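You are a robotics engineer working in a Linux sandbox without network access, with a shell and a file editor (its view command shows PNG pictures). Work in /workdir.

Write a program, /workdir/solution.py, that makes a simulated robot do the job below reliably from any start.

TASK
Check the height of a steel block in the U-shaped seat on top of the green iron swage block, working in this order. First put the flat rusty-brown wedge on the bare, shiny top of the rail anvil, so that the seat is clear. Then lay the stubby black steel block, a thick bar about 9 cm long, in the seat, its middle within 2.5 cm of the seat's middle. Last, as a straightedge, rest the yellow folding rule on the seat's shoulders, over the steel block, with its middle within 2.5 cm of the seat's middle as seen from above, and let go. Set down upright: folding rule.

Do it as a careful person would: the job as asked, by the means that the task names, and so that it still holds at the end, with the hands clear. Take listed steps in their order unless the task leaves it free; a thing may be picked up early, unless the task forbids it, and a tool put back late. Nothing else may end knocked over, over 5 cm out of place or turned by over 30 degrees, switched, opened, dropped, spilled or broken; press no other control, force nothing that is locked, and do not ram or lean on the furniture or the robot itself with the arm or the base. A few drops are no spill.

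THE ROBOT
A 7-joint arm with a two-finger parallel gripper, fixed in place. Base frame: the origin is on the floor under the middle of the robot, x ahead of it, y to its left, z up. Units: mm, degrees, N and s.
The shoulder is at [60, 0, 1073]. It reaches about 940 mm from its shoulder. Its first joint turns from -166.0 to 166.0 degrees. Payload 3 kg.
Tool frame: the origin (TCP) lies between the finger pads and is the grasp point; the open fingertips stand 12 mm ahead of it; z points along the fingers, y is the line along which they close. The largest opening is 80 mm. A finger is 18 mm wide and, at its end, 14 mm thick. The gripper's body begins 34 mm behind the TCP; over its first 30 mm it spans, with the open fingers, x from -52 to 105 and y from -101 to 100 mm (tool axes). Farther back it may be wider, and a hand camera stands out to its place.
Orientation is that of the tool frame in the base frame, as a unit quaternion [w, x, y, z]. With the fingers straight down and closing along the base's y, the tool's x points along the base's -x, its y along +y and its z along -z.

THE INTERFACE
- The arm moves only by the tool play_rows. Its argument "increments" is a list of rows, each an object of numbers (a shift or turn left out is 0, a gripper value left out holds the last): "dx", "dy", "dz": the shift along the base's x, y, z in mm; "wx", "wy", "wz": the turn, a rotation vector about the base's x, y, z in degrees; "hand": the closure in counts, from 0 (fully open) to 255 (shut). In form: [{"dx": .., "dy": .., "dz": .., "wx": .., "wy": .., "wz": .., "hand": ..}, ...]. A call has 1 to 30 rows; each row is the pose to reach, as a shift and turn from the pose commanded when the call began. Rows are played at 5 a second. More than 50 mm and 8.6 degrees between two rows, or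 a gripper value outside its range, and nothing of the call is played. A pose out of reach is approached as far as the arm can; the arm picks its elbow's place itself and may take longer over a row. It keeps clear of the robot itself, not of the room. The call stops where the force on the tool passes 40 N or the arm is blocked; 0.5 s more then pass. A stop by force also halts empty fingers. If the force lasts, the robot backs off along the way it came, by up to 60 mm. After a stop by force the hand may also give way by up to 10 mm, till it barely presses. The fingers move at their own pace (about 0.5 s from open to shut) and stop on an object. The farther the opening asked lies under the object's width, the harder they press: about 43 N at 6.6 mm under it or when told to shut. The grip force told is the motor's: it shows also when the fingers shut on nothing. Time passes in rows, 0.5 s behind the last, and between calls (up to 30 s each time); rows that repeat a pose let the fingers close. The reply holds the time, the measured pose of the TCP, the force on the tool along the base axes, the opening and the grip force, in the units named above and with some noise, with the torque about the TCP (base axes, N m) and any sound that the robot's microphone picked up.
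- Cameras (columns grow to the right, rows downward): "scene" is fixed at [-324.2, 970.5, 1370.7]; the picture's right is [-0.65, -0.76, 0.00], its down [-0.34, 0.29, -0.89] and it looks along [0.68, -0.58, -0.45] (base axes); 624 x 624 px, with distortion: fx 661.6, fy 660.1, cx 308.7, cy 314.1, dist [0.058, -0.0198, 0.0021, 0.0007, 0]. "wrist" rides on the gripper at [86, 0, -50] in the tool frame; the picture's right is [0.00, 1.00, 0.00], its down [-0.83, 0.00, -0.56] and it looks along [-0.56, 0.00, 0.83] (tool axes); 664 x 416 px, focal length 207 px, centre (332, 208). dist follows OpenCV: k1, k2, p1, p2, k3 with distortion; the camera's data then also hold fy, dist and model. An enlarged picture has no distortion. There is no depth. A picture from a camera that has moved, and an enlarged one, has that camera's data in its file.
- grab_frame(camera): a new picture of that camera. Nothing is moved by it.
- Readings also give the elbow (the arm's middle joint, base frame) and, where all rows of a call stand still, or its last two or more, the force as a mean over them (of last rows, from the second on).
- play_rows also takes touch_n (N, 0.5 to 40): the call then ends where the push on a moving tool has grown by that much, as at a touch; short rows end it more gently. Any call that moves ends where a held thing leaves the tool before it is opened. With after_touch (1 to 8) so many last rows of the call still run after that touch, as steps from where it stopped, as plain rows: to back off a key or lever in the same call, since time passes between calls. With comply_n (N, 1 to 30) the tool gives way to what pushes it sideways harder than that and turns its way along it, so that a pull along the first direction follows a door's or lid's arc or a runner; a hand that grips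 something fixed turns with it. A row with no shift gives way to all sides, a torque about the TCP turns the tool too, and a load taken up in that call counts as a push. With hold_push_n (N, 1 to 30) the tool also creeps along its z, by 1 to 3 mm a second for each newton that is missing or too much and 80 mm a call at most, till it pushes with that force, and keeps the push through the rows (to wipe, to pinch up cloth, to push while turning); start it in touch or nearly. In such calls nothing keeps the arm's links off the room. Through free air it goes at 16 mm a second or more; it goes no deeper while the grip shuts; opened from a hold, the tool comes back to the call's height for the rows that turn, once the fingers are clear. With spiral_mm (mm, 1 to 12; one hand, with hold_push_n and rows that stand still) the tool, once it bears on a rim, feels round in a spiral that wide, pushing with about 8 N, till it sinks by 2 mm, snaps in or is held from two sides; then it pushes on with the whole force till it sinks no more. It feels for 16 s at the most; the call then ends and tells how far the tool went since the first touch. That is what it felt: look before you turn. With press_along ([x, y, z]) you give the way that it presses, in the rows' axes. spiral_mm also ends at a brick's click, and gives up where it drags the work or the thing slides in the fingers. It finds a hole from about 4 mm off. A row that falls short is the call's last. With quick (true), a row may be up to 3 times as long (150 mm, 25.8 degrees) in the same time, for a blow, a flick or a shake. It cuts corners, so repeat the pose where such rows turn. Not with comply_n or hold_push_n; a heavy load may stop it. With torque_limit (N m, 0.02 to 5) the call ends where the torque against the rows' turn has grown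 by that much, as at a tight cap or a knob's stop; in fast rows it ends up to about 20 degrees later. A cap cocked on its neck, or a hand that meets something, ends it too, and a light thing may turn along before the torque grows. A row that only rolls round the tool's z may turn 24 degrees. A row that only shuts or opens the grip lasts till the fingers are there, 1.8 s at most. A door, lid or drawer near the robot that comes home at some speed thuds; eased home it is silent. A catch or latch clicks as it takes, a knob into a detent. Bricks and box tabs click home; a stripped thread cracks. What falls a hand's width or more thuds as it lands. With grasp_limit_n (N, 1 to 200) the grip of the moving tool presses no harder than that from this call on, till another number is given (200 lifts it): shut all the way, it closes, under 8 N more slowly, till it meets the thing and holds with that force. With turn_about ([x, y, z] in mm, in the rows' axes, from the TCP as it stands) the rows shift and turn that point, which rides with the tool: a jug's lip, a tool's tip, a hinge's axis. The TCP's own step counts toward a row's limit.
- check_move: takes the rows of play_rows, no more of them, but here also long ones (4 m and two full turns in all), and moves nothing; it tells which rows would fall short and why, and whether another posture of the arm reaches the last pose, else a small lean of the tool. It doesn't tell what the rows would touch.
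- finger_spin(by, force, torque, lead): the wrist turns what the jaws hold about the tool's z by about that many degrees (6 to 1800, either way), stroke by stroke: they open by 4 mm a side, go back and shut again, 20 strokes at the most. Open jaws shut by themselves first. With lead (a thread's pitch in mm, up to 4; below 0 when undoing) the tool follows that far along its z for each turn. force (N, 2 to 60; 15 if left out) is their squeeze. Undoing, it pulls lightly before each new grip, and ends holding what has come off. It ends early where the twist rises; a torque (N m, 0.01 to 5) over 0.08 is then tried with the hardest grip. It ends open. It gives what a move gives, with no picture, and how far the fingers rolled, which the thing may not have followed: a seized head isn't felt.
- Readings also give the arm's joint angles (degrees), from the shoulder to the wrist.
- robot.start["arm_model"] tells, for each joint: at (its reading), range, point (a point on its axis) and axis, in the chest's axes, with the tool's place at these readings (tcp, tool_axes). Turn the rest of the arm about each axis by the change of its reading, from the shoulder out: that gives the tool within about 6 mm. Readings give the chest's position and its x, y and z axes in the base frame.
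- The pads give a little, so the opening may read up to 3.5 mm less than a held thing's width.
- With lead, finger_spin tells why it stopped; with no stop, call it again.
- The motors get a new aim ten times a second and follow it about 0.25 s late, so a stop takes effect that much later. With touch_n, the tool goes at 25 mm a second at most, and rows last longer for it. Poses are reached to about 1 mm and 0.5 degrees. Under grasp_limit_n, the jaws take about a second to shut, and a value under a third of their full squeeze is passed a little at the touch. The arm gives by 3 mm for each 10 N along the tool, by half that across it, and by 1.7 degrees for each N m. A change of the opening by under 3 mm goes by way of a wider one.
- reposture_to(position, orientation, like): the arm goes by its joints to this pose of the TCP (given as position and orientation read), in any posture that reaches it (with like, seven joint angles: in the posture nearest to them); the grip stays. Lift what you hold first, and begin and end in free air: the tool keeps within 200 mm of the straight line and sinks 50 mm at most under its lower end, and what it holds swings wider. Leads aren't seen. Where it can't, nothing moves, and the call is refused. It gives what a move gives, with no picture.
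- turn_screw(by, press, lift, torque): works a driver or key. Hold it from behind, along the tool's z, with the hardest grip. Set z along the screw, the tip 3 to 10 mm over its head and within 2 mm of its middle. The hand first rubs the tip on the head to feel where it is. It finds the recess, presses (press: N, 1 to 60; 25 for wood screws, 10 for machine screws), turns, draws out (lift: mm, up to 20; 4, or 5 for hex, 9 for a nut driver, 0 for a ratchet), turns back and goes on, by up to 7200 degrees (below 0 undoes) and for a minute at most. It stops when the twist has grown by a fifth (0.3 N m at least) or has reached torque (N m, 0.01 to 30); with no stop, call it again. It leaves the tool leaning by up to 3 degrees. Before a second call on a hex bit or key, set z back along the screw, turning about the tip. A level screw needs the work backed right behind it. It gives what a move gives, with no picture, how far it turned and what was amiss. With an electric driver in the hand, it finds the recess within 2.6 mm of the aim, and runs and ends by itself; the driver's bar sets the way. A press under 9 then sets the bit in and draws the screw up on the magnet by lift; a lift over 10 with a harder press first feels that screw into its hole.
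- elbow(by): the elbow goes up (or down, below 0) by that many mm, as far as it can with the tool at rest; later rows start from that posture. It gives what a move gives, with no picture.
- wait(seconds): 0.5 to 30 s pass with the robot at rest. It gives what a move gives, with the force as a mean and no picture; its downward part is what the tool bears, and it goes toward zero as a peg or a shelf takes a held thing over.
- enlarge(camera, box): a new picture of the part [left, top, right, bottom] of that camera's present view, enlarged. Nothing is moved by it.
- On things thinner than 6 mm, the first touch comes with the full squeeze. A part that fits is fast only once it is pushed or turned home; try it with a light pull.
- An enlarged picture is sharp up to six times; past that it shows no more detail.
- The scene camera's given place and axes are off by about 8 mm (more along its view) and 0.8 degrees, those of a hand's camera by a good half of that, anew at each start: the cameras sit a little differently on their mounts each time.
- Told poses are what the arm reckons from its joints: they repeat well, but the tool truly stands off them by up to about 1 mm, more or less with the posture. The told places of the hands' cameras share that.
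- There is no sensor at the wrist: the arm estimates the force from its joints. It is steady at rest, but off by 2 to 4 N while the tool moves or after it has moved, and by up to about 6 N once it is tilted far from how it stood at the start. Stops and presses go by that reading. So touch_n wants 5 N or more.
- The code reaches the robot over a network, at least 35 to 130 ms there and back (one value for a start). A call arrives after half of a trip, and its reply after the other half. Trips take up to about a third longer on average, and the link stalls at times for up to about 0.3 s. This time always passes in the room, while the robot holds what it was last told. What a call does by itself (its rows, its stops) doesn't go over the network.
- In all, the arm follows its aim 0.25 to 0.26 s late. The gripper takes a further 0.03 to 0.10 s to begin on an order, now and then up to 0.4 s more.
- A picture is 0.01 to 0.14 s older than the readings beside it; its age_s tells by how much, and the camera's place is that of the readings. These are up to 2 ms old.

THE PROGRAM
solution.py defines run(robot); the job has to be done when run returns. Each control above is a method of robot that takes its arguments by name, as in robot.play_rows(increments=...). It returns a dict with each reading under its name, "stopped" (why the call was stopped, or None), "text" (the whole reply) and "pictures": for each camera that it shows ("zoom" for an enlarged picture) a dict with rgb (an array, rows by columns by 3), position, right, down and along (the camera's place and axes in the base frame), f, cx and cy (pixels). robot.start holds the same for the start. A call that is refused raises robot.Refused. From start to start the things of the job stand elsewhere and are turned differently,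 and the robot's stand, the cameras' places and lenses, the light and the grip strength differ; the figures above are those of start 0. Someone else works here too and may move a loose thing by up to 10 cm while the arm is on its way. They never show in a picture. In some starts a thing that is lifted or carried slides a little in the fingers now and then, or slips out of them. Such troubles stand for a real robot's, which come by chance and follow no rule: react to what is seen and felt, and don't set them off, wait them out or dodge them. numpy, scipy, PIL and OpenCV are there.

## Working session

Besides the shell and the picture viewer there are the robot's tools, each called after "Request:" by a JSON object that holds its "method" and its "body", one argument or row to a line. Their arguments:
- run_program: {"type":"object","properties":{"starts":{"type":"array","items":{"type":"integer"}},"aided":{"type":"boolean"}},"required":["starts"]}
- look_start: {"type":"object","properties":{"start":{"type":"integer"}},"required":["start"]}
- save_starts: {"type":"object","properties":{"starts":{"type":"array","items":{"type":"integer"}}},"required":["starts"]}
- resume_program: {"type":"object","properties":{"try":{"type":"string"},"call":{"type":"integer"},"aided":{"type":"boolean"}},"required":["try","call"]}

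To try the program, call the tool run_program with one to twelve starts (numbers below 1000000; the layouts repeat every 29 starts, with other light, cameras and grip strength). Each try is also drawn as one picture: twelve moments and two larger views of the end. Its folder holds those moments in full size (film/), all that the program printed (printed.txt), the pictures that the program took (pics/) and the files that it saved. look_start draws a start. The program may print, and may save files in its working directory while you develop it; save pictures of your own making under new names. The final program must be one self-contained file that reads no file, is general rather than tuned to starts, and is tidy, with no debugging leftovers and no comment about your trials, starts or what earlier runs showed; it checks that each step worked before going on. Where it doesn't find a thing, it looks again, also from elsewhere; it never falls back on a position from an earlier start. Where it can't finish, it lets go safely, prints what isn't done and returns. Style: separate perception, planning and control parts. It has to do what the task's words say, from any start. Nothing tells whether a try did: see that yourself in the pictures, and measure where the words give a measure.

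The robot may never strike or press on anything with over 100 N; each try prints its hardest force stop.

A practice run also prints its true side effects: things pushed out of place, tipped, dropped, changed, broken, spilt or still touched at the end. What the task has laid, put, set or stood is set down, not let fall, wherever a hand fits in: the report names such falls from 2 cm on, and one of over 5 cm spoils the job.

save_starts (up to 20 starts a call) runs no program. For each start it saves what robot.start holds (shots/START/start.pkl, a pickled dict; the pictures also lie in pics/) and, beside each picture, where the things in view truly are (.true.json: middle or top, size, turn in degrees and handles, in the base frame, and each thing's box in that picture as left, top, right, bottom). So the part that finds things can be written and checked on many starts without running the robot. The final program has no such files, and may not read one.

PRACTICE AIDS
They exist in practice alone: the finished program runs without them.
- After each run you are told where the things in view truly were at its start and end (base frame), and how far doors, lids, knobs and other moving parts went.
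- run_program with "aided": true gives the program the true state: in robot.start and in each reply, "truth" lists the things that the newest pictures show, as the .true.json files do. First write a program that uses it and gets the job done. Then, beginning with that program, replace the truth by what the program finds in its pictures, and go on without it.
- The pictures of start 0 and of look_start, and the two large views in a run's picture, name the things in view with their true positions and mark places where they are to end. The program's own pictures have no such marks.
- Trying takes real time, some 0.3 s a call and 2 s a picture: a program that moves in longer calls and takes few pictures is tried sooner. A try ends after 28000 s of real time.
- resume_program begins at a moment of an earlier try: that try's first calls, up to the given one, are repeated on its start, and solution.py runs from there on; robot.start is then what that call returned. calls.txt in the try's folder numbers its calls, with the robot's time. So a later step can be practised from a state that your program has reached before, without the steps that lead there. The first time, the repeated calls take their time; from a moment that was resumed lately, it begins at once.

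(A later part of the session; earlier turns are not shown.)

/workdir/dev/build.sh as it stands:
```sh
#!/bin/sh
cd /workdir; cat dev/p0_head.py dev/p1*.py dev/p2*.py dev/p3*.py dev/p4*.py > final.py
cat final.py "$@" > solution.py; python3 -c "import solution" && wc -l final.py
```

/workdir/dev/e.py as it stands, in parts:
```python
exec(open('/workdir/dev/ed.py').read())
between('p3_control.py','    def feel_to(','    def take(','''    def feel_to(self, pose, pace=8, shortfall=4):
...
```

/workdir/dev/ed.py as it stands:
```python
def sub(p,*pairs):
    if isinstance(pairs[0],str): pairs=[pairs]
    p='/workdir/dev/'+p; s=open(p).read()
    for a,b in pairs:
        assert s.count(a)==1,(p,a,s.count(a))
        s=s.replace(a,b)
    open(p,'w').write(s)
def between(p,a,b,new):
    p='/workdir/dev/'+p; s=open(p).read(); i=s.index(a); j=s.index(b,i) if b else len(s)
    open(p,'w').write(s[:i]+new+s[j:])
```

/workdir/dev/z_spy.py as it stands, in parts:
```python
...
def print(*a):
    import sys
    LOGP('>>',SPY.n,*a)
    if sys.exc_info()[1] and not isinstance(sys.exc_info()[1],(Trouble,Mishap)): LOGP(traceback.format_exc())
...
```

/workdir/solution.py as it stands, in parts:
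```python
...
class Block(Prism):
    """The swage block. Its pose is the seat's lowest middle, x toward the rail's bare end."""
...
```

Request:
{"method": "run_program", "body": {
  "starts": [232,233,234,236,237,239,240,242,244,247,249,250]
}}

```text
start 232: the program ran to its end; ended at 279 s after 177 calls; force stops 0; side effects: none; picture: runs/024_start232/film.png
truly, at the start (base frame, mm): rusty wedge middle [240.0, 516.0, 1019.0], turned 135.0 degrees; anvil face top [235.0, 735.0, 845.0], turned 92.0 degrees; stubby steel bar middle [477.0, 542.0, 718.0], turned 135.0 degrees; swage groove top [241.0, 515.0, 985.0], turned 92.0 degrees; folding rule middle [721.0, 297.0, 722.0], turned 135.0 degrees; swage block middle [241.0, 494.0, 931.0], turned 92.0 degrees
truly, at the end (base frame, mm): rusty wedge middle [230.0, 733.0, 849.0], turned 93.0 degrees; anvil face top [235.0, 735.0, 845.0], turned 92.0 degrees; stubby steel bar middle [250.0, 516.0, 997.0], turned -178.0 degrees; swage groove top [241.0, 515.0, 985.0], turned 92.0 degrees; folding rule middle [241.0, 510.0, 1032.0], turned 92.0 degrees; swage block middle [241.0, 494.0, 930.0], turned 92.0 degrees
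truly, parts that move: chain link turns from 0 (shut) to 80 (open) degrees: 0 at the start, 0 to 0 on the way, 0 at the end; chain link turns from 0 (shut) to 80 (open) degrees: -3.7 at the start, -3.7 to -3.7 on the way, -3.7 at the end; chain link turns from 0 (shut) to 80 (open) degrees: -6.9 at the start, -6.9 to -6.9 on the way, -6.9 at the end; chain link turns from 0 (shut) to 80 (open) degrees: 5.3 at the start, 5.3 to 5.3 on the way, 5.3 at the end; chain link turns from 0 (shut) to 80 (open) degrees: -1 at the start, -1 to -1 on the way, -1 at the end; chain link turns from 0 (shut) to 80 (open) degrees: 2 at the start, 2 to 2 on the way, 2 at the end; chain link turns from 0 (shut) to 80 (open) degrees: -5 at the start, -5 to -5 on the way, -5 at the end; chain link turns from 0 (shut) to 80 (open) degrees: 2.5 at the start, 2.5 to 2.5 on the way, 2.5 at the end
Done.

start 233: the program ran to its end; ended at 313 s after 196 calls; force stops 0; side effects: none; picture: runs/024_start233/film.png
truly, at the start (base frame, mm): rusty wedge middle [240.0, 516.0, 1019.0], turned 135.0 degrees; anvil face top [235.0, 735.0, 845.0], turned 92.0 degrees; stubby steel bar middle [477.0, 542.0, 718.0], turned 135.0 degrees; swage groove top [241.0, 515.0, 985.0], turned 92.0 degrees; folding rule middle [721.0, 297.0, 722.0], turned 135.0 degrees; swage block middle [241.0, 494.0, 931.0], turned 92.0 degrees
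truly, at the end (base frame, mm): rusty wedge middle [233.0, 733.0, 849.0], turned 92.0 degrees; anvil face top [235.0, 735.0, 845.0], turned 92.0 degrees; stubby steel bar middle [248.0, 516.0, 997.0], turned -178.0 degrees; swage groove top [241.0, 515.0, 985.0], turned 92.0 degrees; folding rule middle [240.0, 511.0, 1032.0], turned 92.0 degrees; swage block middle [241.0, 494.0, 930.0], turned 92.0 degrees
truly, parts that move: chain link turns from 0 (shut) to 80 (open) degrees: 2 at the start, 2 to 2 on the way, 2 at the end; chain link turns from 0 (shut) to 80 (open) degrees: -5 at the start, -5 to -5 on the way, -5 at the end; chain link turns from 0 (shut) to 80 (open) degrees: 2.5 at the start, 2.5 to 2.5 on the way, 2.5 at the end; chain link turns from 0 (shut) to 80 (open) degrees: -0.8 at the start, -0.8 to -0.8 on the way, -0.8 at the end; chain link turns from 0 (shut) to 80 (open) degrees: 1.7 at the start, 1.7 to 1.7 on the way, 1.7 at the end; chain link turns from 0 (shut) to 80 (open) degrees: 2 at the start, 2 to 2 on the way, 2 at the end; chain link turns from 0 (shut) to 80 (open) degrees: -1 at the start, -1 to -1 on the way, -1 at the end; chain link turns from 0 (shut) to 80 (open) degrees: -3.7 at the start, -3.7 to -3.7 on the way, -3.7 at the end
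The steel block: it no longer lies where it was seen.
Done.

start 234: the program ran to its end; ended at 330 s after 205 calls; force stops 0; side effects: none; picture: runs/024_start234/film.png
truly, at the start (base frame, mm): rusty wedge middle [382.0, 374.0, 1019.0], turned 135.0 degrees; anvil face top [376.0, 594.0, 845.0], turned 92.0 degrees; stubby steel bar middle [618.0, 400.0, 718.0], turned 135.0 degrees; swage groove top [382.0, 374.0, 985.0], turned 92.0 degrees; folding rule middle [863.0, 156.0, 722.0], turned 135.0 degrees; swage block middle [383.0, 353.0, 931.0], turned 92.0 degrees; chain link middle [419.0, 196.0, 752.0], turned to 2.0 degrees (shut 0.0, open 80.0)
truly, at the end (base frame, mm): rusty wedge middle [374.0, 590.0, 849.0], turned 92.0 degrees; anvil face top [376.0, 594.0, 845.0], turned 92.0 degrees; stubby steel bar middle [395.0, 374.0, 997.0], turned -178.0 degrees; swage groove top [382.0, 374.0, 985.0], turned 92.0 degrees; folding rule middle [383.0, 369.0, 1032.0], turned 92.0 degrees; swage block middle [383.0, 353.0, 930.0], turned 92.0 degrees
truly, parts that move: chain link turns from 0 (shut) to 80 (open) degrees: 2 at the start, 0 to 2 on the way, 0 at the end; chain link turns from 0 (shut) to 80 (open) degrees: 2 at the start, 2 to 2 on the way, 2 at the end; chain link turns from 0 (shut) to 80 (open) degrees: -1 at the start, -1 to -1 on the way, -1 at the end; chain link turns from 0 (shut) to 80 (open) degrees: 5.3 at the start, 5.3 to 5.3 on the way, 5.3 at the end; chain link turns from 0 (shut) to 80 (open) degrees: 1.7 at the start, 1.7 to 1.7 on the way, 1.7 at the end; chain link turns from 0 (shut) to 80 (open) degrees: -6.9 at the start, -6.9 to -6.9 on the way, -6.9 at the end; chain link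 turns from 0 (shut) to 80 (open) degrees: 2.5 at the start, 2.5 to 2.5 on the way, 2.5 at the end; chain link turns from 0 (shut) to 80 (open) degrees: -5 at the start, -5 to -5 on the way, -5 at the end
The wedge: it slipped out of the fingers.
Done.

start 236: the program ran to its end; ended at 334 s after 198 calls; force stops 0; side effects: none; picture: runs/024_start236/film.png
truly, at the start (base frame, mm): rusty wedge middle [311.0, 445.0, 1019.0], turned 135.0 degrees; anvil face top [306.0, 665.0, 845.0], turned 92.0 degrees; stubby steel bar middle [547.0, 471.0, 718.0], turned 135.0 degrees; swage groove top [311.0, 445.0, 985.0], turned 92.0 degrees; folding rule middle [792.0, 226.0, 722.0], turned 135.0 degrees; swage block middle [312.0, 424.0, 931.0], turned 92.0 degrees
truly, at the end (base frame, mm): rusty wedge middle [301.0, 662.0, 849.0], turned 92.0 degrees; anvil face top [306.0, 665.0, 845.0], turned 92.0 degrees; stubby steel bar middle [319.0, 445.0, 997.0], turned -178.0 degrees; swage groove top [311.0, 445.0, 985.0], turned 92.0 degrees; folding rule middle [312.0, 441.0, 1032.0], turned 92.0 degrees; swage block middle [312.0, 424.0, 930.0], turned 92.0 degrees
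truly, parts that move: chain link turns from 0 (shut) to 80 (open) degrees: 0 at the start, 0 to 0 on the way, 0 at the end; chain link turns from 0 (shut) to 80 (open) degrees: -3.7 at the start, -3.7 to -3.7 on the way, -3.7 at the end; chain link turns from 0 (shut) to 80 (open) degrees: 2 at the start, 2 to 2 on the way, 2 at the end; chain link turns from 0 (shut) to 80 (open) degrees: -6.9 at the start, -6.9 to -6.9 on the way, -6.9 at the end; chain link turns from 0 (shut) to 80 (open) degrees: 5.3 at the start, 5.3 to 5.3 on the way, 5.3 at the end; chain link turns from 0 (shut) to 80 (open) degrees: -1 at the start, -1 to -1 on the way, -1 at the end; chain link turns from 0 (shut) to 80 (open) degrees: 2 at the start, 2 to 2 on the way, 2 at the end; chain link turns from 0 (shut) to 80 (open) degrees: -5 at the start, -5 to -5 on the way, -5 at the end
The steel block: it slipped out of the fingers.
Done.

start 237: the program ran to its end; ended at 266 s after 164 calls; force stops 0; side effects: none; picture: runs/024_start237/film.png
truly, at the start (base frame, mm): rusty wedge middle [346.0, 480.0, 1019.0], turned 135.0 degrees; anvil face top [341.0, 700.0, 845.0], turned 92.0 degrees; stubby steel bar middle [583.0, 506.0, 718.0], turned 135.0 degrees; swage groove top [347.0, 480.0, 985.0], turned 92.0 degrees; folding rule middle [827.0, 262.0, 722.0], turned 135.0 degrees; swage block middle [347.0, 459.0, 931.0], turned 92.0 degrees
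truly, at the end (base frame, mm): rusty wedge middle [339.0, 699.0, 849.0], turned 90.0 degrees; anvil face top [341.0, 700.0, 845.0], turned 92.0 degrees; stubby steel bar middle [359.0, 481.0, 997.0], turned -178.0 degrees; swage groove top [347.0, 480.0, 985.0], turned 92.0 degrees; folding rule middle [346.0, 476.0, 1032.0], turned 92.0 degrees; swage block middle [347.0, 459.0, 930.0], turned 92.0 degrees
truly, parts that move: chain link turns from 0 (shut) to 80 (open) degrees: 0 at the start, 0 to 0 on the way, 0 at the end; chain link turns from 0 (shut) to 80 (open) degrees: -3.7 at the start, -3.7 to -3.7 on the way, -3.7 at the end; chain link turns from 0 (shut) to 80 (open) degrees: 2 at the start, 2 to 2 on the way, 2 at the end; chain link turns from 0 (shut) to 80 (open) degrees: -6.9 at the start, -6.9 to -6.9 on the way, -6.9 at the end; chain link turns from 0 (shut) to 80 (open) degrees: 5.3 at the start, 5.3 to 5.3 on the way, 5.3 at the end; chain link turns from 0 (shut) to 80 (open) degrees: -1 at the start, -1 to -1 on the way, -1 at the end; chain link turns from 0 (shut) to 80 (open) degrees: 2 at the start, 2 to 2 on the way, 2 at the end; chain link turns from 0 (shut) to 80 (open) degrees: -5 at the start, -5 to -5 on the way, -5 at the end
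Done.

start 239: the program ran to its end; ended at 414 s after 268 calls; force stops 0; side effects: none; picture: runs/024_start239/film.png
truly, at the start (base frame, mm): rusty wedge middle [346.0, 480.0, 1019.0], turned 135.0 degrees; anvil face top [341.0, 700.0, 845.0], turned 92.0 degrees; stubby steel bar middle [583.0, 506.0, 718.0], turned 135.0 degrees; swage groove top [347.0, 480.0, 985.0], turned 92.0 degrees; folding rule middle [827.0, 262.0, 722.0], turned 135.0 degrees; swage block middle [347.0, 459.0, 931.0], turned 92.0 degrees
truly, at the end (base frame, mm): rusty wedge middle [341.0, 699.0, 849.0], turned 92.0 degrees; anvil face top [341.0, 700.0, 845.0], turned 92.0 degrees; stubby steel bar middle [360.0, 481.0, 997.0], turned -178.0 degrees; swage groove top [347.0, 480.0, 985.0], turned 92.0 degrees; folding rule middle [347.0, 476.0, 1032.0], turned 92.0 degrees; swage block middle [347.0, 459.0, 930.0], turned 92.0 degrees
truly, parts that move: chain link turns from 0 (shut) to 80 (open) degrees: 2 at the start, 2 to 2 on the way, 2 at the end; chain link turns from 0 (shut) to 80 (open) degrees: 2 at the start, 2 to 2 on the way, 2 at the end; chain link turns from 0 (shut) to 80 (open) degrees: -5 at the start, -5 to -5 on the way, -5 at the end; chain link turns from 0 (shut) to 80 (open) degrees: -0.8 at the start, -0.8 to -0.8 on the way, -0.8 at the end; chain link turns from 0 (shut) to 80 (open) degrees: 2.5 at the start, 2.5 to 2.5 on the way, 2.5 at the end; chain link turns from 0 (shut) to 80 (open) degrees: 1.7 at the start, 1.7 to 1.7 on the way, 1.7 at the end; chain link turns from 0 (shut) to 80 (open) degrees: -3.7 at the start, -3.7 to -3.7 on the way, -3.7 at the end; chain link turns from 0 (shut) to 80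 (open) degrees: -1 at the start, -1 to -1 on the way, -1 at the end
The steel block: it slipped out of the fingers.
The steel block: it slipped out of the fingers.
Done.

start 240: the program ran to its end; ended at 280 s after 165 calls; force stops 0; side effects: none; picture: runs/024_start240/film.png
truly, at the start (base frame, mm): rusty wedge middle [382.0, 374.0, 1019.0], turned 135.0 degrees; anvil face top [376.0, 594.0, 845.0], turned 92.0 degrees; stubby steel bar middle [618.0, 400.0, 718.0], turned 135.0 degrees; swage groove top [382.0, 374.0, 985.0], turned 92.0 degrees; folding rule middle [863.0, 156.0, 722.0], turned 135.0 degrees; swage block middle [383.0, 353.0, 931.0], turned 92.0 degrees
truly, at the end (base frame, mm): rusty wedge middle [374.0, 592.0, 849.0], turned -88.0 degrees; anvil face top [376.0, 594.0, 845.0], turned 92.0 degrees; stubby steel bar middle [396.0, 375.0, 997.0], turned -178.0 degrees; swage groove top [382.0, 374.0, 985.0], turned 92.0 degrees; folding rule middle [382.0, 369.0, 1032.0], turned 92.0 degrees; swage block middle [383.0, 353.0, 930.0], turned 92.0 degrees
truly, parts that move: chain link turns from 0 (shut) to 80 (open) degrees: 2 at the start, 2 to 2 on the way, 2 at the end; chain link turns from 0 (shut) to 80 (open) degrees: -6.9 at the start, -6.9 to -6.9 on the way, -6.9 at the end; chain link turns from 0 (shut) to 80 (open) degrees: 5.3 at the start, 5.3 to 5.3 on the way, 5.3 at the end; chain link turns from 0 (shut) to 80 (open) degrees: 2 at the start, 0 to 2 on the way, 0 at the end; chain link turns from 0 (shut) to 80 (open) degrees: -1 at the start, -1 to -1 on the way, -1 at the end; chain link turns from 0 (shut) to 80 (open) degrees: 0 at the start, 0 to 0 on the way, 0 at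 the end; chain link turns from 0 (shut) to 80 (open) degrees: -3.7 at the start, -3.7 to -3.7 on the way, -3.7 at the end; chain link turns from 0 (shut) to 80 (open) degrees: 2.5 at the start, 2.5 to 2.5 on the way, 2.5 at the end
Done.

start 242: the program ran to its end; ended at 271 s after 164 calls; force stops 0; side effects: none; picture: runs/024_start242/film.png
truly, at the start (base frame, mm): rusty wedge middle [480.0, -205.0, 1019.0], turned 45.0 degrees; anvil face top [700.0, -200.0, 845.0], turned 2.0 degrees; stubby steel bar middle [506.0, -441.0, 718.0], turned 45.0 degrees; swage groove top [480.0, -205.0, 985.0], turned 2.0 degrees; folding rule middle [261.0, -686.0, 722.0], turned 45.0 degrees; swage block middle [459.0, -206.0, 931.0], turned 2.0 degrees
truly, at the end (base frame, mm): rusty wedge middle [697.0, -197.0, 849.0], turned 3.0 degrees; anvil face top [700.0, -200.0, 845.0], turned 2.0 degrees; stubby steel bar middle [481.0, -219.0, 997.0], turned 92.0 degrees; swage groove top [480.0, -205.0, 985.0], turned 2.0 degrees; folding rule middle [477.0, -206.0, 1032.0], turned 2.0 degrees; swage block middle [459.0, -206.0, 930.0], turned 2.0 degrees
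truly, parts that move: chain link turns from 0 (shut) to 80 (open) degrees: 0 at the start, 0 to 0 on the way, 0 at the end; chain link turns from 0 (shut) to 80 (open) degrees: -3.7 at the start, -3.7 to -3.7 on the way, -3.7 at the end; chain link turns from 0 (shut) to 80 (open) degrees: 2 at the start, 0 to 2 on the way, 0 at the end; chain link turns from 0 (shut) to 80 (open) degrees: 2 at the start, 2 to 2 on the way, 2 at the end; chain link turns from 0 (shut) to 80 (open) degrees: -0.8 at the start, -0.8 to -0.8 on the way, -0.8 at the end; chain link turns from 0 (shut) to 80 (open) degrees: -5 at the start, -5 to -5 on the way, -5 at the end; chain link turns from 0 (shut) to 80 (open) degrees: 2.5 at the start, 2.5 to 2.5 on the way, 2.5 at the end; chain link turns from 0 (shut) to 80 (open) degrees: 1.7 at the start, 1.7 to 1.7 on the way, 1.7 at the end
Done.

start 244: the program ran to its end; ended at 331 s after 197 calls; force stops 0; side effects: none; picture: runs/024_start244/film.png
truly, at the start (base frame, mm): rusty wedge middle [485.0, 45.0, 1019.0], turned 90.0 degrees; anvil face top [636.0, 204.0, 845.0], turned 47.0 degrees; stubby steel bar middle [670.0, -104.0, 718.0], turned 90.0 degrees; swage groove top [485.0, 45.0, 985.0], turned 47.0 degrees; folding rule middle [670.0, -450.0, 722.0], turned 90.0 degrees; swage block middle [470.0, 29.0, 931.0], turned 47.0 degrees
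truly, at the end (base frame, mm): rusty wedge middle [634.0, 205.0, 849.0], turned 47.0 degrees; anvil face top [636.0, 204.0, 845.0], turned 47.0 degrees; stubby steel bar middle [494.0, 36.0, 997.0], turned 137.0 degrees; swage groove top [485.0, 45.0, 985.0], turned 47.0 degrees; folding rule middle [482.0, 41.0, 1032.0], turned 47.0 degrees; swage block middle [470.0, 29.0, 930.0], turned 47.0 degrees
truly, parts that move: chain link turns from 0 (shut) to 80 (open) degrees: 0 at the start, 0 to 0 on the way, 0 at the end; chain link turns from 0 (shut) to 80 (open) degrees: -3.7 at the start, -3.7 to -3.7 on the way, -3.7 at the end; chain link turns from 0 (shut) to 80 (open) degrees: 2 at the start, 2 to 2 on the way, 2 at the end; chain link turns from 0 (shut) to 80 (open) degrees: 2 at the start, 2 to 2 on the way, 2 at the end; chain link turns from 0 (shut) to 80 (open) degrees: -1 at the start, -1 to -1 on the way, -1 at the end; chain link turns from 0 (shut) to 80 (open) degrees: 5.3 at the start, 5.3 to 5.3 on the way, 5.3 at the end; chain link turns from 0 (shut) to 80 (open) degrees: -6.9 at the start, -6.9 to -6.9 on the way, -6.9 at the end; chain link turns from 0 (shut) to 80 (open) degrees: 1.7 at the start, 1.7 to 1.7 on the way, 1.7 at the end
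The steel block: it no longer lies where it was seen.
Done.

start 247: the program ran to its end; ended at 283 s after 178 calls; force stops 0; side effects: none; picture: runs/024_start247/film.png
truly, at the start (base frame, mm): rusty wedge middle [382.0, 445.0, 1019.0], turned 135.0 degrees; anvil face top [376.0, 665.0, 845.0], turned 92.0 degrees; stubby steel bar middle [618.0, 471.0, 718.0], turned 135.0 degrees; swage groove top [382.0, 445.0, 985.0], turned 92.0 degrees; folding rule middle [863.0, 226.0, 722.0], turned 135.0 degrees; swage block middle [383.0, 424.0, 931.0], turned 92.0 degrees
truly, at the end (base frame, mm): rusty wedge middle [374.0, 663.0, 849.0], turned 89.0 degrees; anvil face top [376.0, 665.0, 845.0], turned 92.0 degrees; stubby steel bar middle [395.0, 445.0, 997.0], turned -178.0 degrees; swage groove top [382.0, 445.0, 985.0], turned 92.0 degrees; folding rule middle [382.0, 439.0, 1032.0], turned 92.0 degrees; swage block middle [383.0, 424.0, 930.0], turned 92.0 degrees
truly, parts that move: chain link turns from 0 (shut) to 80 (open) degrees: 0 at the start, 0 to 0 on the way, 0 at the end; chain link turns from 0 (shut) to 80 (open) degrees: -3.7 at the start, -3.7 to -3.7 on the way, -3.7 at the end; chain link turns from 0 (shut) to 80 (open) degrees: 2 at the start, 2 to 2 on the way, 2 at the end; chain link turns from 0 (shut) to 80 (open) degrees: -6.9 at the start, -6.9 to -6.9 on the way, -6.9 at the end; chain link turns from 0 (shut) to 80 (open) degrees: 5.3 at the start, 5.3 to 5.3 on the way, 5.3 at the end; chain link turns from 0 (shut) to 80 (open) degrees: -1 at the start, -1 to -1 on the way, -1 at the end; chain link turns from 0 (shut) to 80 (open) degrees: 2 at the start, 2 to 2 on the way, 2 at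 the end; chain link turns from 0 (shut) to 80 (open) degrees: -5 at the start, -5 to -5 on the way, -5 at the end
Done.

start 249: the program ran to its end; ended at 302 s after 183 calls; force stops 0; side effects: none; picture: runs/024_start249/film.png
truly, at the start (base frame, mm): rusty wedge middle [311.0, 445.0, 1019.0], turned 135.0 degrees; anvil face top [306.0, 665.0, 845.0], turned 92.0 degrees; stubby steel bar middle [547.0, 471.0, 718.0], turned 135.0 degrees; swage groove top [311.0, 445.0, 985.0], turned 92.0 degrees; folding rule middle [792.0, 226.0, 722.0], turned 135.0 degrees; swage block middle [312.0, 424.0, 931.0], turned 92.0 degrees
truly, at the end (base frame, mm): rusty wedge middle [304.0, 662.0, 849.0], turned 91.0 degrees; anvil face top [306.0, 665.0, 845.0], turned 92.0 degrees; stubby steel bar middle [325.0, 445.0, 997.0], turned -178.0 degrees; swage groove top [311.0, 445.0, 985.0], turned 92.0 degrees; folding rule middle [312.0, 441.0, 1032.0], turned 92.0 degrees; swage block middle [312.0, 424.0, 930.0], turned 92.0 degrees
truly, parts that move: chain link turns from 0 (shut) to 80 (open) degrees: 0 at the start, 0 to 0 on the way, 0 at the end; chain link turns from 0 (shut) to 80 (open) degrees: -3.7 at the start, -3.7 to -3.7 on the way, -3.7 at the end; chain link turns from 0 (shut) to 80 (open) degrees: 2 at the start, 2 to 2 on the way, 2 at the end; chain link turns from 0 (shut) to 80 (open) degrees: -6.9 at the start, -6.9 to -6.9 on the way, -6.9 at the end; chain link turns from 0 (shut) to 80 (open) degrees: 5.3 at the start, 5.3 to 5.3 on the way, 5.3 at the end; chain link turns from 0 (shut) to 80 (open) degrees: -1 at the start, -1 to -1 on the way, -1 at the end; chain link turns from 0 (shut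) to 80 (open) degrees: 2 at the start, 2 to 2 on the way, 2 at the end; chain link turns from 0 (shut) to 80 (open) degrees: -5 at the start, -5 to -5 on the way, -5 at the end
The steel block: it no longer lies where it was seen.
Done.

start 250: the program ran to its end; ended at 314 s after 194 calls; force stops 0; side effects: none; picture: runs/024_start250/film.png
truly, at the start (base frame, mm): rusty wedge middle [382.0, 445.0, 1019.0], turned 135.0 degrees; anvil face top [376.0, 665.0, 845.0], turned 92.0 degrees; stubby steel bar middle [618.0, 471.0, 718.0], turned 135.0 degrees; swage groove top [382.0, 445.0, 985.0], turned 92.0 degrees; folding rule middle [863.0, 226.0, 722.0], turned 135.0 degrees; swage block middle [383.0, 424.0, 931.0], turned 92.0 degrees
truly, at the end (base frame, mm): rusty wedge middle [373.0, 663.0, 849.0], turned 90.0 degrees; anvil face top [376.0, 665.0, 845.0], turned 92.0 degrees; stubby steel bar middle [396.0, 445.0, 997.0], turned -178.0 degrees; swage groove top [382.0, 445.0, 985.0], turned 92.0 degrees; folding rule middle [382.0, 439.0, 1032.0], turned 92.0 degrees; swage block middle [383.0, 424.0, 930.0], turned 92.0 degrees
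truly, parts that move: chain link turns from 0 (shut) to 80 (open) degrees: 2 at the start, 2 to 2 on the way, 2 at the end; chain link turns from 0 (shut) to 80 (open) degrees: -6.9 at the start, -6.9 to -6.9 on the way, -6.9 at the end; chain link turns from 0 (shut) to 80 (open) degrees: 5.3 at the start, 5.3 to 5.3 on the way, 5.3 at the end; chain link turns from 0 (shut) to 80 (open) degrees: -1 at the start, -1 to -1 on the way, -1 at the end; chain link turns from 0 (shut) to 80 (open) degrees: 2 at the start, 2 to 2 on the way, 2 at the end; chain link turns from 0 (shut) to 80 (open) degrees: 0 at the start, 0 to 0 on the way, 0 at the end; chain link turns from 0 (shut) to 80 (open) degrees: -3.7 at the start, -3.7 to -3.7 on the way, -3.7 at the end; chain link turns from 0 (shut) to 80 (open) degrees: 2 at the start, 2 to 2 on the way, 2 at the end
The steel block: it no longer lies where it was seen.
Done.
```

View /workdir/runs/024_start239/film.png

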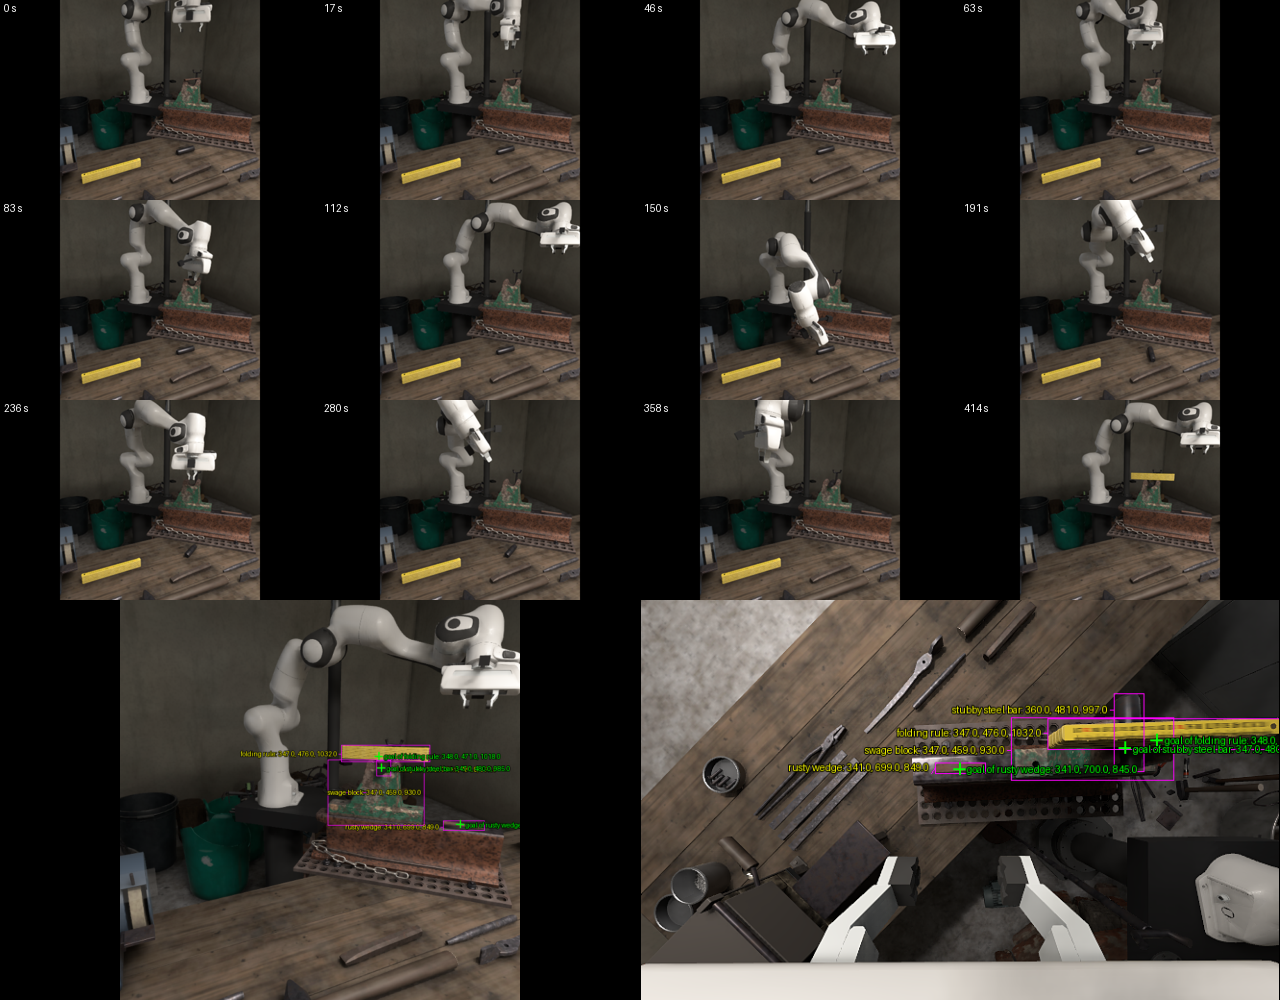

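```bash
cd /workdir; cat dev/dropsim.py | head -120; cat dev/t7.py; cat dev/plan_lib.py
```

```text
import numpy as np, mujoco, sys
from scipy.spatial.transform import Rotation as R
S=np.array([(-155,-140),(-155,-109),(-112,-107),(-92,-100),(-80,-82),(-62,-35),(-48,18),(-42,26),(-35,29),(-29,26),(-22,13),(-13,3),(-2,-1),(10,3),(18,11),(22,26),(29,31),(38,28),(44,18),(48,-95),(56,-101),(113,-104),(113,-140)])
def prism(name,pts,w):
    v=' '.join('%g %g %g'%(x/1e3,y/1e3,z/1e3) for x,z in pts for y in(-w/2,w/2)); return f'<mesh name="{name}" vertex="{v}"/>'
def model(shape,solref=0.006,mu=0.6,damp=1):
    P=[[(-155,-140),(-155,-109),(-92,-103),(113,-103),(113,-140)],[(-92,-103),(-62,-35),(-52,0),(44,0),(48,-103)],
       [(-52,0),(-48,18),(-42,26),(-35,29),(-29,26),(-22,13),(-10,0)],[(6,0),(18,11),(22,26),(29,31),(38,28),(44,18),(44,0)]]
    A=''.join(prism('b%d'%i,p,53) for i,p in enumerate(P))
    v=' '.join('%g %g %g'%(x/1e3,s*y/1e3,z/1e3) for x in(-180,316) for y,z in((70,-271),(70,-264),(12,-238)) for s in(-1,1))
    A+=f'<mesh name="fl" vertex="{v}"/>'
    G=''.join(f'<geom type="mesh" mesh="b{i}"/>' for i in range(4))+'<geom type="mesh" mesh="fl"/>'
    def box(x0,x1,y0,y1,z0,z1): return '<geom type="box" pos="%g %g %g" size="%g %g %g"/>'%((x0+x1)/2e3,(y0+y1)/2e3,(z0+z1)/2e3,(x1-x0)/2e3,(y1-y0)/2e3,(z1-z0)/2e3)
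    G+=box(-180,316,-33,33,-178,-140)+box(-180,316,-9,9,-250,-178)+box(-225,340,-141,133,-300,-271)
    a=np.radians(43); c=np.array([np.sin(a),-np.cos(a)])*0.4
    G+=f'<geom type="box" pos="{c[0]} {c[1]} -0.33" size="1.5 0.4 0.05" euler="0 0 43"/><geom type="plane" pos="0 0 -0.985" size="5 5 1"/>'
    geom={'wedge':'type="box" size="0.05 0.009 0.003" mass="0.09"','bar':'type="cylinder" size="0.0128 0.046" euler="0 90 0" mass="0.38" condim="6" friction="%g 0.005 0.0003"'%mu,'rule':'type="box" size="0.1175 0.00825 0.017" mass="0.1"'}[shape]
    return mujoco.MjModel.from_xml_string(f'<mujoco><option timestep="0.001" cone="elliptic" integrator="implicitfast"/><default><geom solref="{solref} {damp}" friction="{mu}"/></default><asset>{A}</asset><worldbody>{G}<body><freejoint/><geom {geom}/></body></worldbody></mujoco>')
rng=np.random.default_rng(0)
def drop(m,p,yaw,v,wz=0,kick=0.05,spin=2):
    d=mujoco.MjData(m); d.qpos[:3]=p/1e3; d.qpos[3:]=np.roll(R.from_euler('z',yaw,degrees=True).as_quat(),1)
    d.qvel[:3]=v/1e3+rng.normal(0,kick,3); d.qvel[3:]=rng.normal(0,spin,3)*[2,1,0.3]+[0,0,np.radians(wz)]
    for k in range(8):
        mujoco.mj_step(m,d,250)
        if d.qpos[2]<-0.5 or np.abs(d.qvel).max()<0.01: break
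    return d.qpos[:3]*1e3,R.from_quat(np.roll(d.qpos[3:],-1)).as_matrix()
def kind(p,ax):
    if p[2]<-400: return 'floor'
    if abs(ax[2,0])>0.45: return 'steep'
    if p[2]>-150: return 'top'
    if abs(p[1])<75 and -190<p[0]<330: return 'flange'
    if abs(p[1])<135 and -225<p[0]<340: return 'plate'
    return 'bench'
def along(route,speed,step=10):
    route=np.array(route,float)
    for a,b in zip(route,route[1:]):
        T=max(np.linalg.norm((b-a)[:3])/speed,abs(b-a)[3]/35); n=max(1,int(round(max(np.linalg.norm((b-a)[:3]),abs(b-a)[3])/step)))
        for i in range(n): x=a+(b-a)*(i+.5)/n; yield x[:3],x[3],(b-a)[:3]/T,(b-a)[3]/T,np.linalg.norm((b-a)[:3])/n,T/n
def rate(shape,route,speed,N=12,detail=False):
    ms=[model(shape,s,mu) for s in (0.004,0.008,0.015) for mu in (0.4,0.9)]
    K=('floor','steep','flange','plate','bench','top'); D=np.zeros(6); Tm=np.zeros(6); out=[]
    for p,yaw,v,wz,ds,dt in along(route,speed):
        res=[drop(ms[i%6],p+rng.normal(0,1.5,3),yaw,v,wz) for i in range(N)]; out+=[(ds,dt,*r) for r in res]
        c=np.array([sum(kind(*r)==k for r in res) for k in K])/N; D+=c*ds; Tm+=c*dt
        if detail: print(p.round(),round(yaw),c.round(2))
    return ' '.join('%s %3.0fmm/%.2fs'%x for x in zip(K,D,Tm)),out
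if __name__=='__main__':
  routes={
  'A now':[(0,0,34,43),(0,0,56,43),(0,0,56,0),(130,0,56,0),(218,0,-102,0),(218,0,-137,0)],
  'A low':[(0,0,34,43),(0,0,42,43),(0,0,42,0),(130,0,42,0),(218,0,-102,0),(218,0,-137,0)],
  'A far':[(0,0,34,43),(0,0,42,43),(0,0,42,0),(218,0,42,0),(218,0,-137,0)],
  'B keep yaw':[(0,0,34,43),(0,0,42,43),(130,0,42,43),(218,0,-102,0),(218,0,-137,0)],
  'B90':[(0,0,34,43),(0,0,42,43),(0,0,42,90),(170,0,42,90),(218,0,-122,90),(218,0,-122,0),(218,0,-137,0)],
  'D diag':[(0,0,34,43),(0,0,42,43),(110,-110,42,43),(218,-110,-102,0),(218,0,-122,0),(218,0,-137,0)],
  'D diag2':[(0,0,34,43),(0,0,42,43),(130,-50,42,43),(218,0,-102,0),(218,0,-137,0)],
  'E side':[(0,0,34,43),(0,0,42,43),(0,0,42,0),(30,-190,42,0),(218,-190,-122,0),(218,0,-122,0),(218,0,-137,0)],
  }
  for k,r in routes.items():
    for speed in (60,200): print('%-10s %3d'%(k,speed),rate('wedge',r,speed)[0],flush=True)
exec(open('/workdir/dev/plan_lib.py').read())
res=pickle.load(open('/workdir/dev/res_A0.pkl','rb'))
SET={n:setup(n) for n in range(20)}
im=np.full((900,1100,3),255,np.uint8)
def px(p): return int(400+p[0]),int(500-p[1])
cv2.rectangle(im,px((-225,125)),px((340,-135)),(150,150,150)); cv2.rectangle(im,px((-180,29)),px((316,-29)),(0,0,0)); cv2.line(im,px((-400,-373)),px((500,466)),(100,100,100))
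for n in SET:
    b=SET[n][2].block.pose.to_inner(np.array([60,0,0.])); cv2.putText(im,str(n),px(b),0,0.35,(0,0,0))
for ds,kind,s,p,n,ax in res:
    if s=='lost': continue
    w=SET[n][2]; r=np.linalg.norm((w.block.pose.to_outer(p)-[60,0,0])[:2])
    c={'NONE':(255,0,0),'SWING':(255,150,0),'ok':(0,160,0)}[s]
    cv2.line(im,px(p-50*ax[:,0]),px(p+50*ax[:,0]),c,2 if kind in('top','steep') else 1)
    if kind not in ('top','steep'): cv2.putText(im,'%d'%(r/10),px(p),0,0.4,c)
    elif s=='NONE': print(kind,p.round(),ax[:,0].round(2),ax[:,2].round(1),n,round(r))
cv2.imwrite('/workdir/tmp_a.png',im[...,::-1])
exec(open('/workdir/dev/lib.py').read())
import json
def setup(n):
    st=pickle.load(open(f'/workdir/shots/{n}/start.pkl','rb'))
    T={}
    for c in ('scene','wrist'):
        j=json.load(open(f'/workdir/shots/{n}/pics/000_{c}.true.json'))
        for t in (j['things'] if isinstance(j,dict) else j): T[t['name']]=t
    seat=np.array(T['swage groove']['top']); anvil=np.array(T['anvil face']['top'])
    w=Workplace(Block(Pose(seat,level_axes(anvil-seat)))); w.anvil=anvil; w.bench=705.; w.bench_side=-1
    axes = Rotation.from_quat(np.roll(st["orientation"], -1)).as_matrix()
    mount=Pose(np.array(st['position']),axes).inverse()@View.of(st['pictures']['wrist']).eye
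    p=Planner(st,mount); p.work_at(w); p.travel_height=w.top+145
    return st,T,w,p
```

```bash
cd /workdir; ls runs | sed 's/_.*//' | uniq -c | tr '\n' ' '; echo; for b in 015 016 017 018 019 020 021 023; do for d in runs/${b}_*; do [ -f $d/log.txt ] && grep -H "left t\|slipped" $d/log.txt | sed 's/runs.//; s/.log.txt//' | cut -c1-150; done; done; grep -H slipped runs/024_*/printed.txt
```

```text
      1 002       1 003      10 004       2 005       1 006       1 007      12 008       1 009       1 010      12 011       3 012       3 013       5 014       1 015      12 017       1 018       1 019      10 020      12 021      10 022      12 023      12 024 
017_start101:>> 67 The wedge: it slipped out of the fingers.
017_start119:  stop 103 carry row 6: the held thing left th [  -1. -256. -236.]
017_start119:>> 103 The steel block: it slipped out of the fingers.
017_start119:  stop 191 carry row 11: the held thing left t [ -41. -169.  115.] heard: thud, thud
017_start119:>> 191 The folding rule: it slipped out of the fingers.
017_start120:  stop 104 carry row 7: the held thing left th [  -2. -256.  -71.]
017_start120:>> 104 The steel block: it slipped out of the fingers.
017_start120:  stop 151 carry row 7: the held thing left th [ -28. -318.  -86.]
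017_start120:>> 151 The steel block: it slipped out of the fingers.
017_start120:  stop 226 carry row 11: the held thing left t [-107. -231.  116.] heard: thud
017_start120:>> 226 The folding rule: it slipped out of the fingers.
017_start120:  stop 302 carry row 7: the held thing left th [ -87. -184.  115.] heard: thud
017_start120:>> 302 The folding rule: it slipped out of the fingers.
017_start121:  stop 105 carry row 8: the held thing left th [  2. -90. 117.] heard: thud, thud
017_start121:>> 105 The steel block: it slipped out of the fingers.
017_start125:  stop 145 carry row 13: the held thing left t [ -94. -204.  116.] heard: thud, thud, thud
017_start125:>> 145 The folding rule: it slipped out of the fingers.
017_start127:  stop 104 carry row 14: the held thing left t [  -3. -256.  108.] heard: thud
017_start127:>> 104 The steel block: it slipped out of the fingers.
017_start131:>> 141 The steel block: it slipped out of the fingers.
020_start101:  stop 69 carry row 5: the held thing left th [-3. -4. 62.]
020_start101:>> 69 The wedge: it slipped out of the fingers.
020_start101:  stop 167 carry row 13: the held thing left t [  -8. -265. -193.]
020_start101:>> 167 The folding rule: it slipped out of the fingers.
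020_start101:  stop 232 carry row 8: the held thing left th [ -82. -277.  -44.]
020_start101:>> 232 The folding rule: it slipped out of the fingers.
020_start119:  stop 69 carry row 13: the held thing left t [175.   1. -18.] heard: thud, thud
020_start119:>> 69 The wedge: it slipped out of the fingers.
020_start120:  stop 213 carry row 12: the held thing left t [-104. -355. -196.]
020_start120:>> 213 The folding rule: it slipped out of the fingers.
020_start120:  stop 269 carry row 12: the held thing left t [ -54. -308. -194.]
020_start120:>> 269 The folding rule: it slipped out of the fingers.
020_start121:  stop 106 carry row 16: the held thing left t [  25. -186.   60.] heard: thud
020_start121:>> 106 The steel block: it slipped out of the fingers.
020_start125:  stop 106 carry row 19: the held thing left t [  14. -119.   60.] heard: thud
020_start125:>> 106 The steel block: it slipped out of the fingers.
020_start125:  stop 162 carry row 19: the held thing left t [  22. -171.   61.] heard: thud
020_start125:>> 162 The steel block: it slipped out of the fingers.
020_start125:  stop 257 carry row 10: the held thing left t [ -61. -315. -193.]
020_start125:>> 257 The folding rule: it slipped out of the fingers.
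020_start131:  stop 69 carry row 20: the held thing left t [113.  -2.  58.] heard: thud, thud, thud
020_start131:>> 69 The wedge: it slipped out of the fingers.
020_start131:  stop 116 set row 7: the held thing left th [191.  33. 113.] heard: thud
020_start131:>> 116 The wedge: it slipped out of the fingers.
020_start31:  stop 69 carry row 10: the held thing left t [124.  -1.  61.]
020_start31:>> 69 The wedge: it slipped out of the fingers.
020_start44:  stop 106 carry row 18: the held thing left t [  16. -146.   60.] heard: thud
020_start44:>> 106 The steel block: it slipped out of the fingers.
020_start46:  stop 69 carry row 23: the held thing left t [143.  -1.  45.] heard: thud
020_start46:>> 69 The wedge: it slipped out of the fingers.
020_start46:  stop 227 carry row 25: the held thing left t [  30. -230.  -61.] heard: thud
020_start46:>> 227 The folding rule: it slipped out of the fingers.
021_start101:  stop 70 carry row 14: the held thing left t [53. -3. 61.] heard: thud, thud, thud
021_start101:>> 70 The wedge: it slipped out of the fingers.
021_start119:>> 104 The steel block: it slipped out of the fingers.
021_start119:  stop 138 carry row 9: the held thing left th [  20. -238. -200.]
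021_start119:>> 138 The steel block: it slipped out of the fingers.
021_start119:  stop 172 carry row 9: the held thing left th [  19. -239. -199.]
021_start119:>> 172 The steel block: it slipped out of the fingers.
021_start119:  stop 219 carry row 20: the held thing left t [ 12. -89.  69.] heard: thud
021_start119:>> 219 The steel block: it slipped out of the fingers.
021_start120:  stop 106 carry row 26: the held thing left t [  30. -230.  -86.] heard: thud
021_start120:>> 106 The steel block: it slipped out of the fingers.
021_start125:  stop 106 carry row 7: the held thing left th [  13. -244. -202.]
021_start125:>> 106 The steel block: it slipped out of the fingers.
021_start125:  stop 139 carry row 5: the held thing left th [   8. -268. -244.]
021_start125:>> 139 The steel block: it slipped out of the fingers.
021_start125:  stop 211 carry row 7: the held thing left th [-165. -410. -196.]
021_start125:>> 211 The folding rule: it slipped out of the fingers.
021_start131:  stop 106 carry row 19: the held thing left t [  24. -200.   71.] heard: thud
021_start131:>> 106 The steel block: it slipped out of the fingers.
021_start131:  stop 139 carry row 5: the held thing left th [  41. -239. -241.]
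021_start131:>> 139 The steel block: it slipped out of the fingers.
021_start148:  stop 137 carry row 8: the held thing left th [ -17. -237. -201.]
021_start148:>> 137 The steel block: it slipped out of the fingers.
021_start148:  stop 235 carry row 8: the held thing left th [ -49. -305. -157.]
021_start148:>> 235 The folding rule: it slipped out of the fingers.
021_start157:  stop 69 carry row 16: the held thing left t [171.  -2. -15.]
021_start157:>> 69 The wedge: it slipped out of the fingers.
021_start31:  stop 68 carry row 5: the held thing left th [-1. -2. 60.]
021_start31:>> 68 The wedge: it slipped out of the fingers.
023_start214:  stop 68 carry row 15: the held thing left the tool; the command [156.   1. -13.] heard: thud
023_start214:>> 68 The wedge: it slipped out of the fingers.
runs/024_start234/printed.txt:The wedge: it slipped out of the fingers.
runs/024_start236/printed.txt:The steel block: it slipped out of the fingers.
runs/024_start239/printed.txt:The steel block: it slipped out of the fingers.
runs/024_start239/printed.txt:The steel block: it slipped out of the fingers.
```

```bash
cd /workdir; awk 'length>100 {print FILENAME":"FNR": "$0}' dev/p[0-4]*.py; python3 -m pyflakes final.py 2>&1 | head; python3 -m pycodestyle --max-line-length=100 final.py 2>&1 | head; python3 - <<'E'
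import ast,re
src=open('/workdir/final.py').read()
t=ast.parse(src)
names=[n.name for n in ast.walk(t) if isinstance(n,(ast.FunctionDef,ast.ClassDef))]
for n in set(names):
    if len(re.findall(r'\b'+n+r'\b',src))<2: print('unused',n)
for n in set(re.findall(r'\b[A-Z][A-Z_]{2,}\b',src)):
    if len(re.findall(r'\b'+n+r'\b',src))<2: print('const',n)
print([l for l in src.split('\n') if '#' in l and '---' not in l])
E
grep -n -B2 -A1 "^# ----" final.py | head -60
```

```text
dev/p2b_plan.py:191:         """Cost and path of the best free way to over a goal, with the tool's pose there, or None."""
dev/p2c_work.py:44:         return [self.bench, *(self.seat[2] + np.array([Block.SOLE, Block.FEET, 0, Block.SHOULDERS]))]
python3.13: No module named pyflakes
python3.13: No module named pycodestyle
unused __matmul__
const TM_CCORR
const WARP_INVERSE_MAP
['# Geometry', '# Perception', '# Planning', '    # Along the forearm back from the wrist, to its side, and radius.', "    # In the tool's axes, and radius: wrist, gripper body and camera.", '# Control', '# The job']
33-
34-
35:# ------------------------------------------------------------------------------------------
36-# Geometry
37:# ------------------------------------------------------------------------------------------
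38-
--
135-
136-
137:# ------------------------------------------------------------------------------------------
138-# Perception
139:# ------------------------------------------------------------------------------------------
140-
--
667-
668-
669:# ------------------------------------------------------------------------------------------
670-# Planning
671:# ------------------------------------------------------------------------------------------
672-
--
1144-
1145-
1146:# ------------------------------------------------------------------------------------------
1147-# Control
1148:# ------------------------------------------------------------------------------------------
1149-
--
1399-
1400-
1401:# ------------------------------------------------------------------------------------------
1402-# The job
1403:# ------------------------------------------------------------------------------------------
1404-
```

```bash
cd /workdir; python3 - <<'E'
exec(open('dev/ed.py').read())
sub('dev/p2b_plan.py','"""Cost and path of the best free way to over a goal, with the tool\'s pose there, or None."""','"""Cost and path of the best free way to over a goal, with the laying pose, or None."""')
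sub('dev/p2c_work.py','''        return [self.bench, *(self.seat[2] + np.array([Block.SOLE, Block.FEET, 0, Block.SHOULDERS]))]''','''        """The heights of the surfaces that a thing may lie on."""
        on_block = self.seat[2] + np.array([Block.SOLE, Block.FEET, 0, Block.SHOULDERS])
        return [self.bench, *on_block]''')
E
dev/build.sh; awk 'length>100' solution.py | wc -l; cp solution.py bak/solution_v2.py
```

```text
1608 final.py
2Traceback (most recent call last):
  File "<stdin>", line 2, in <module>
  File "<string>", line 3, in sub
FileNotFoundError: [Errno 2] No such file or directory: '/workdir/dev/dev/p2b_plan.py'
```

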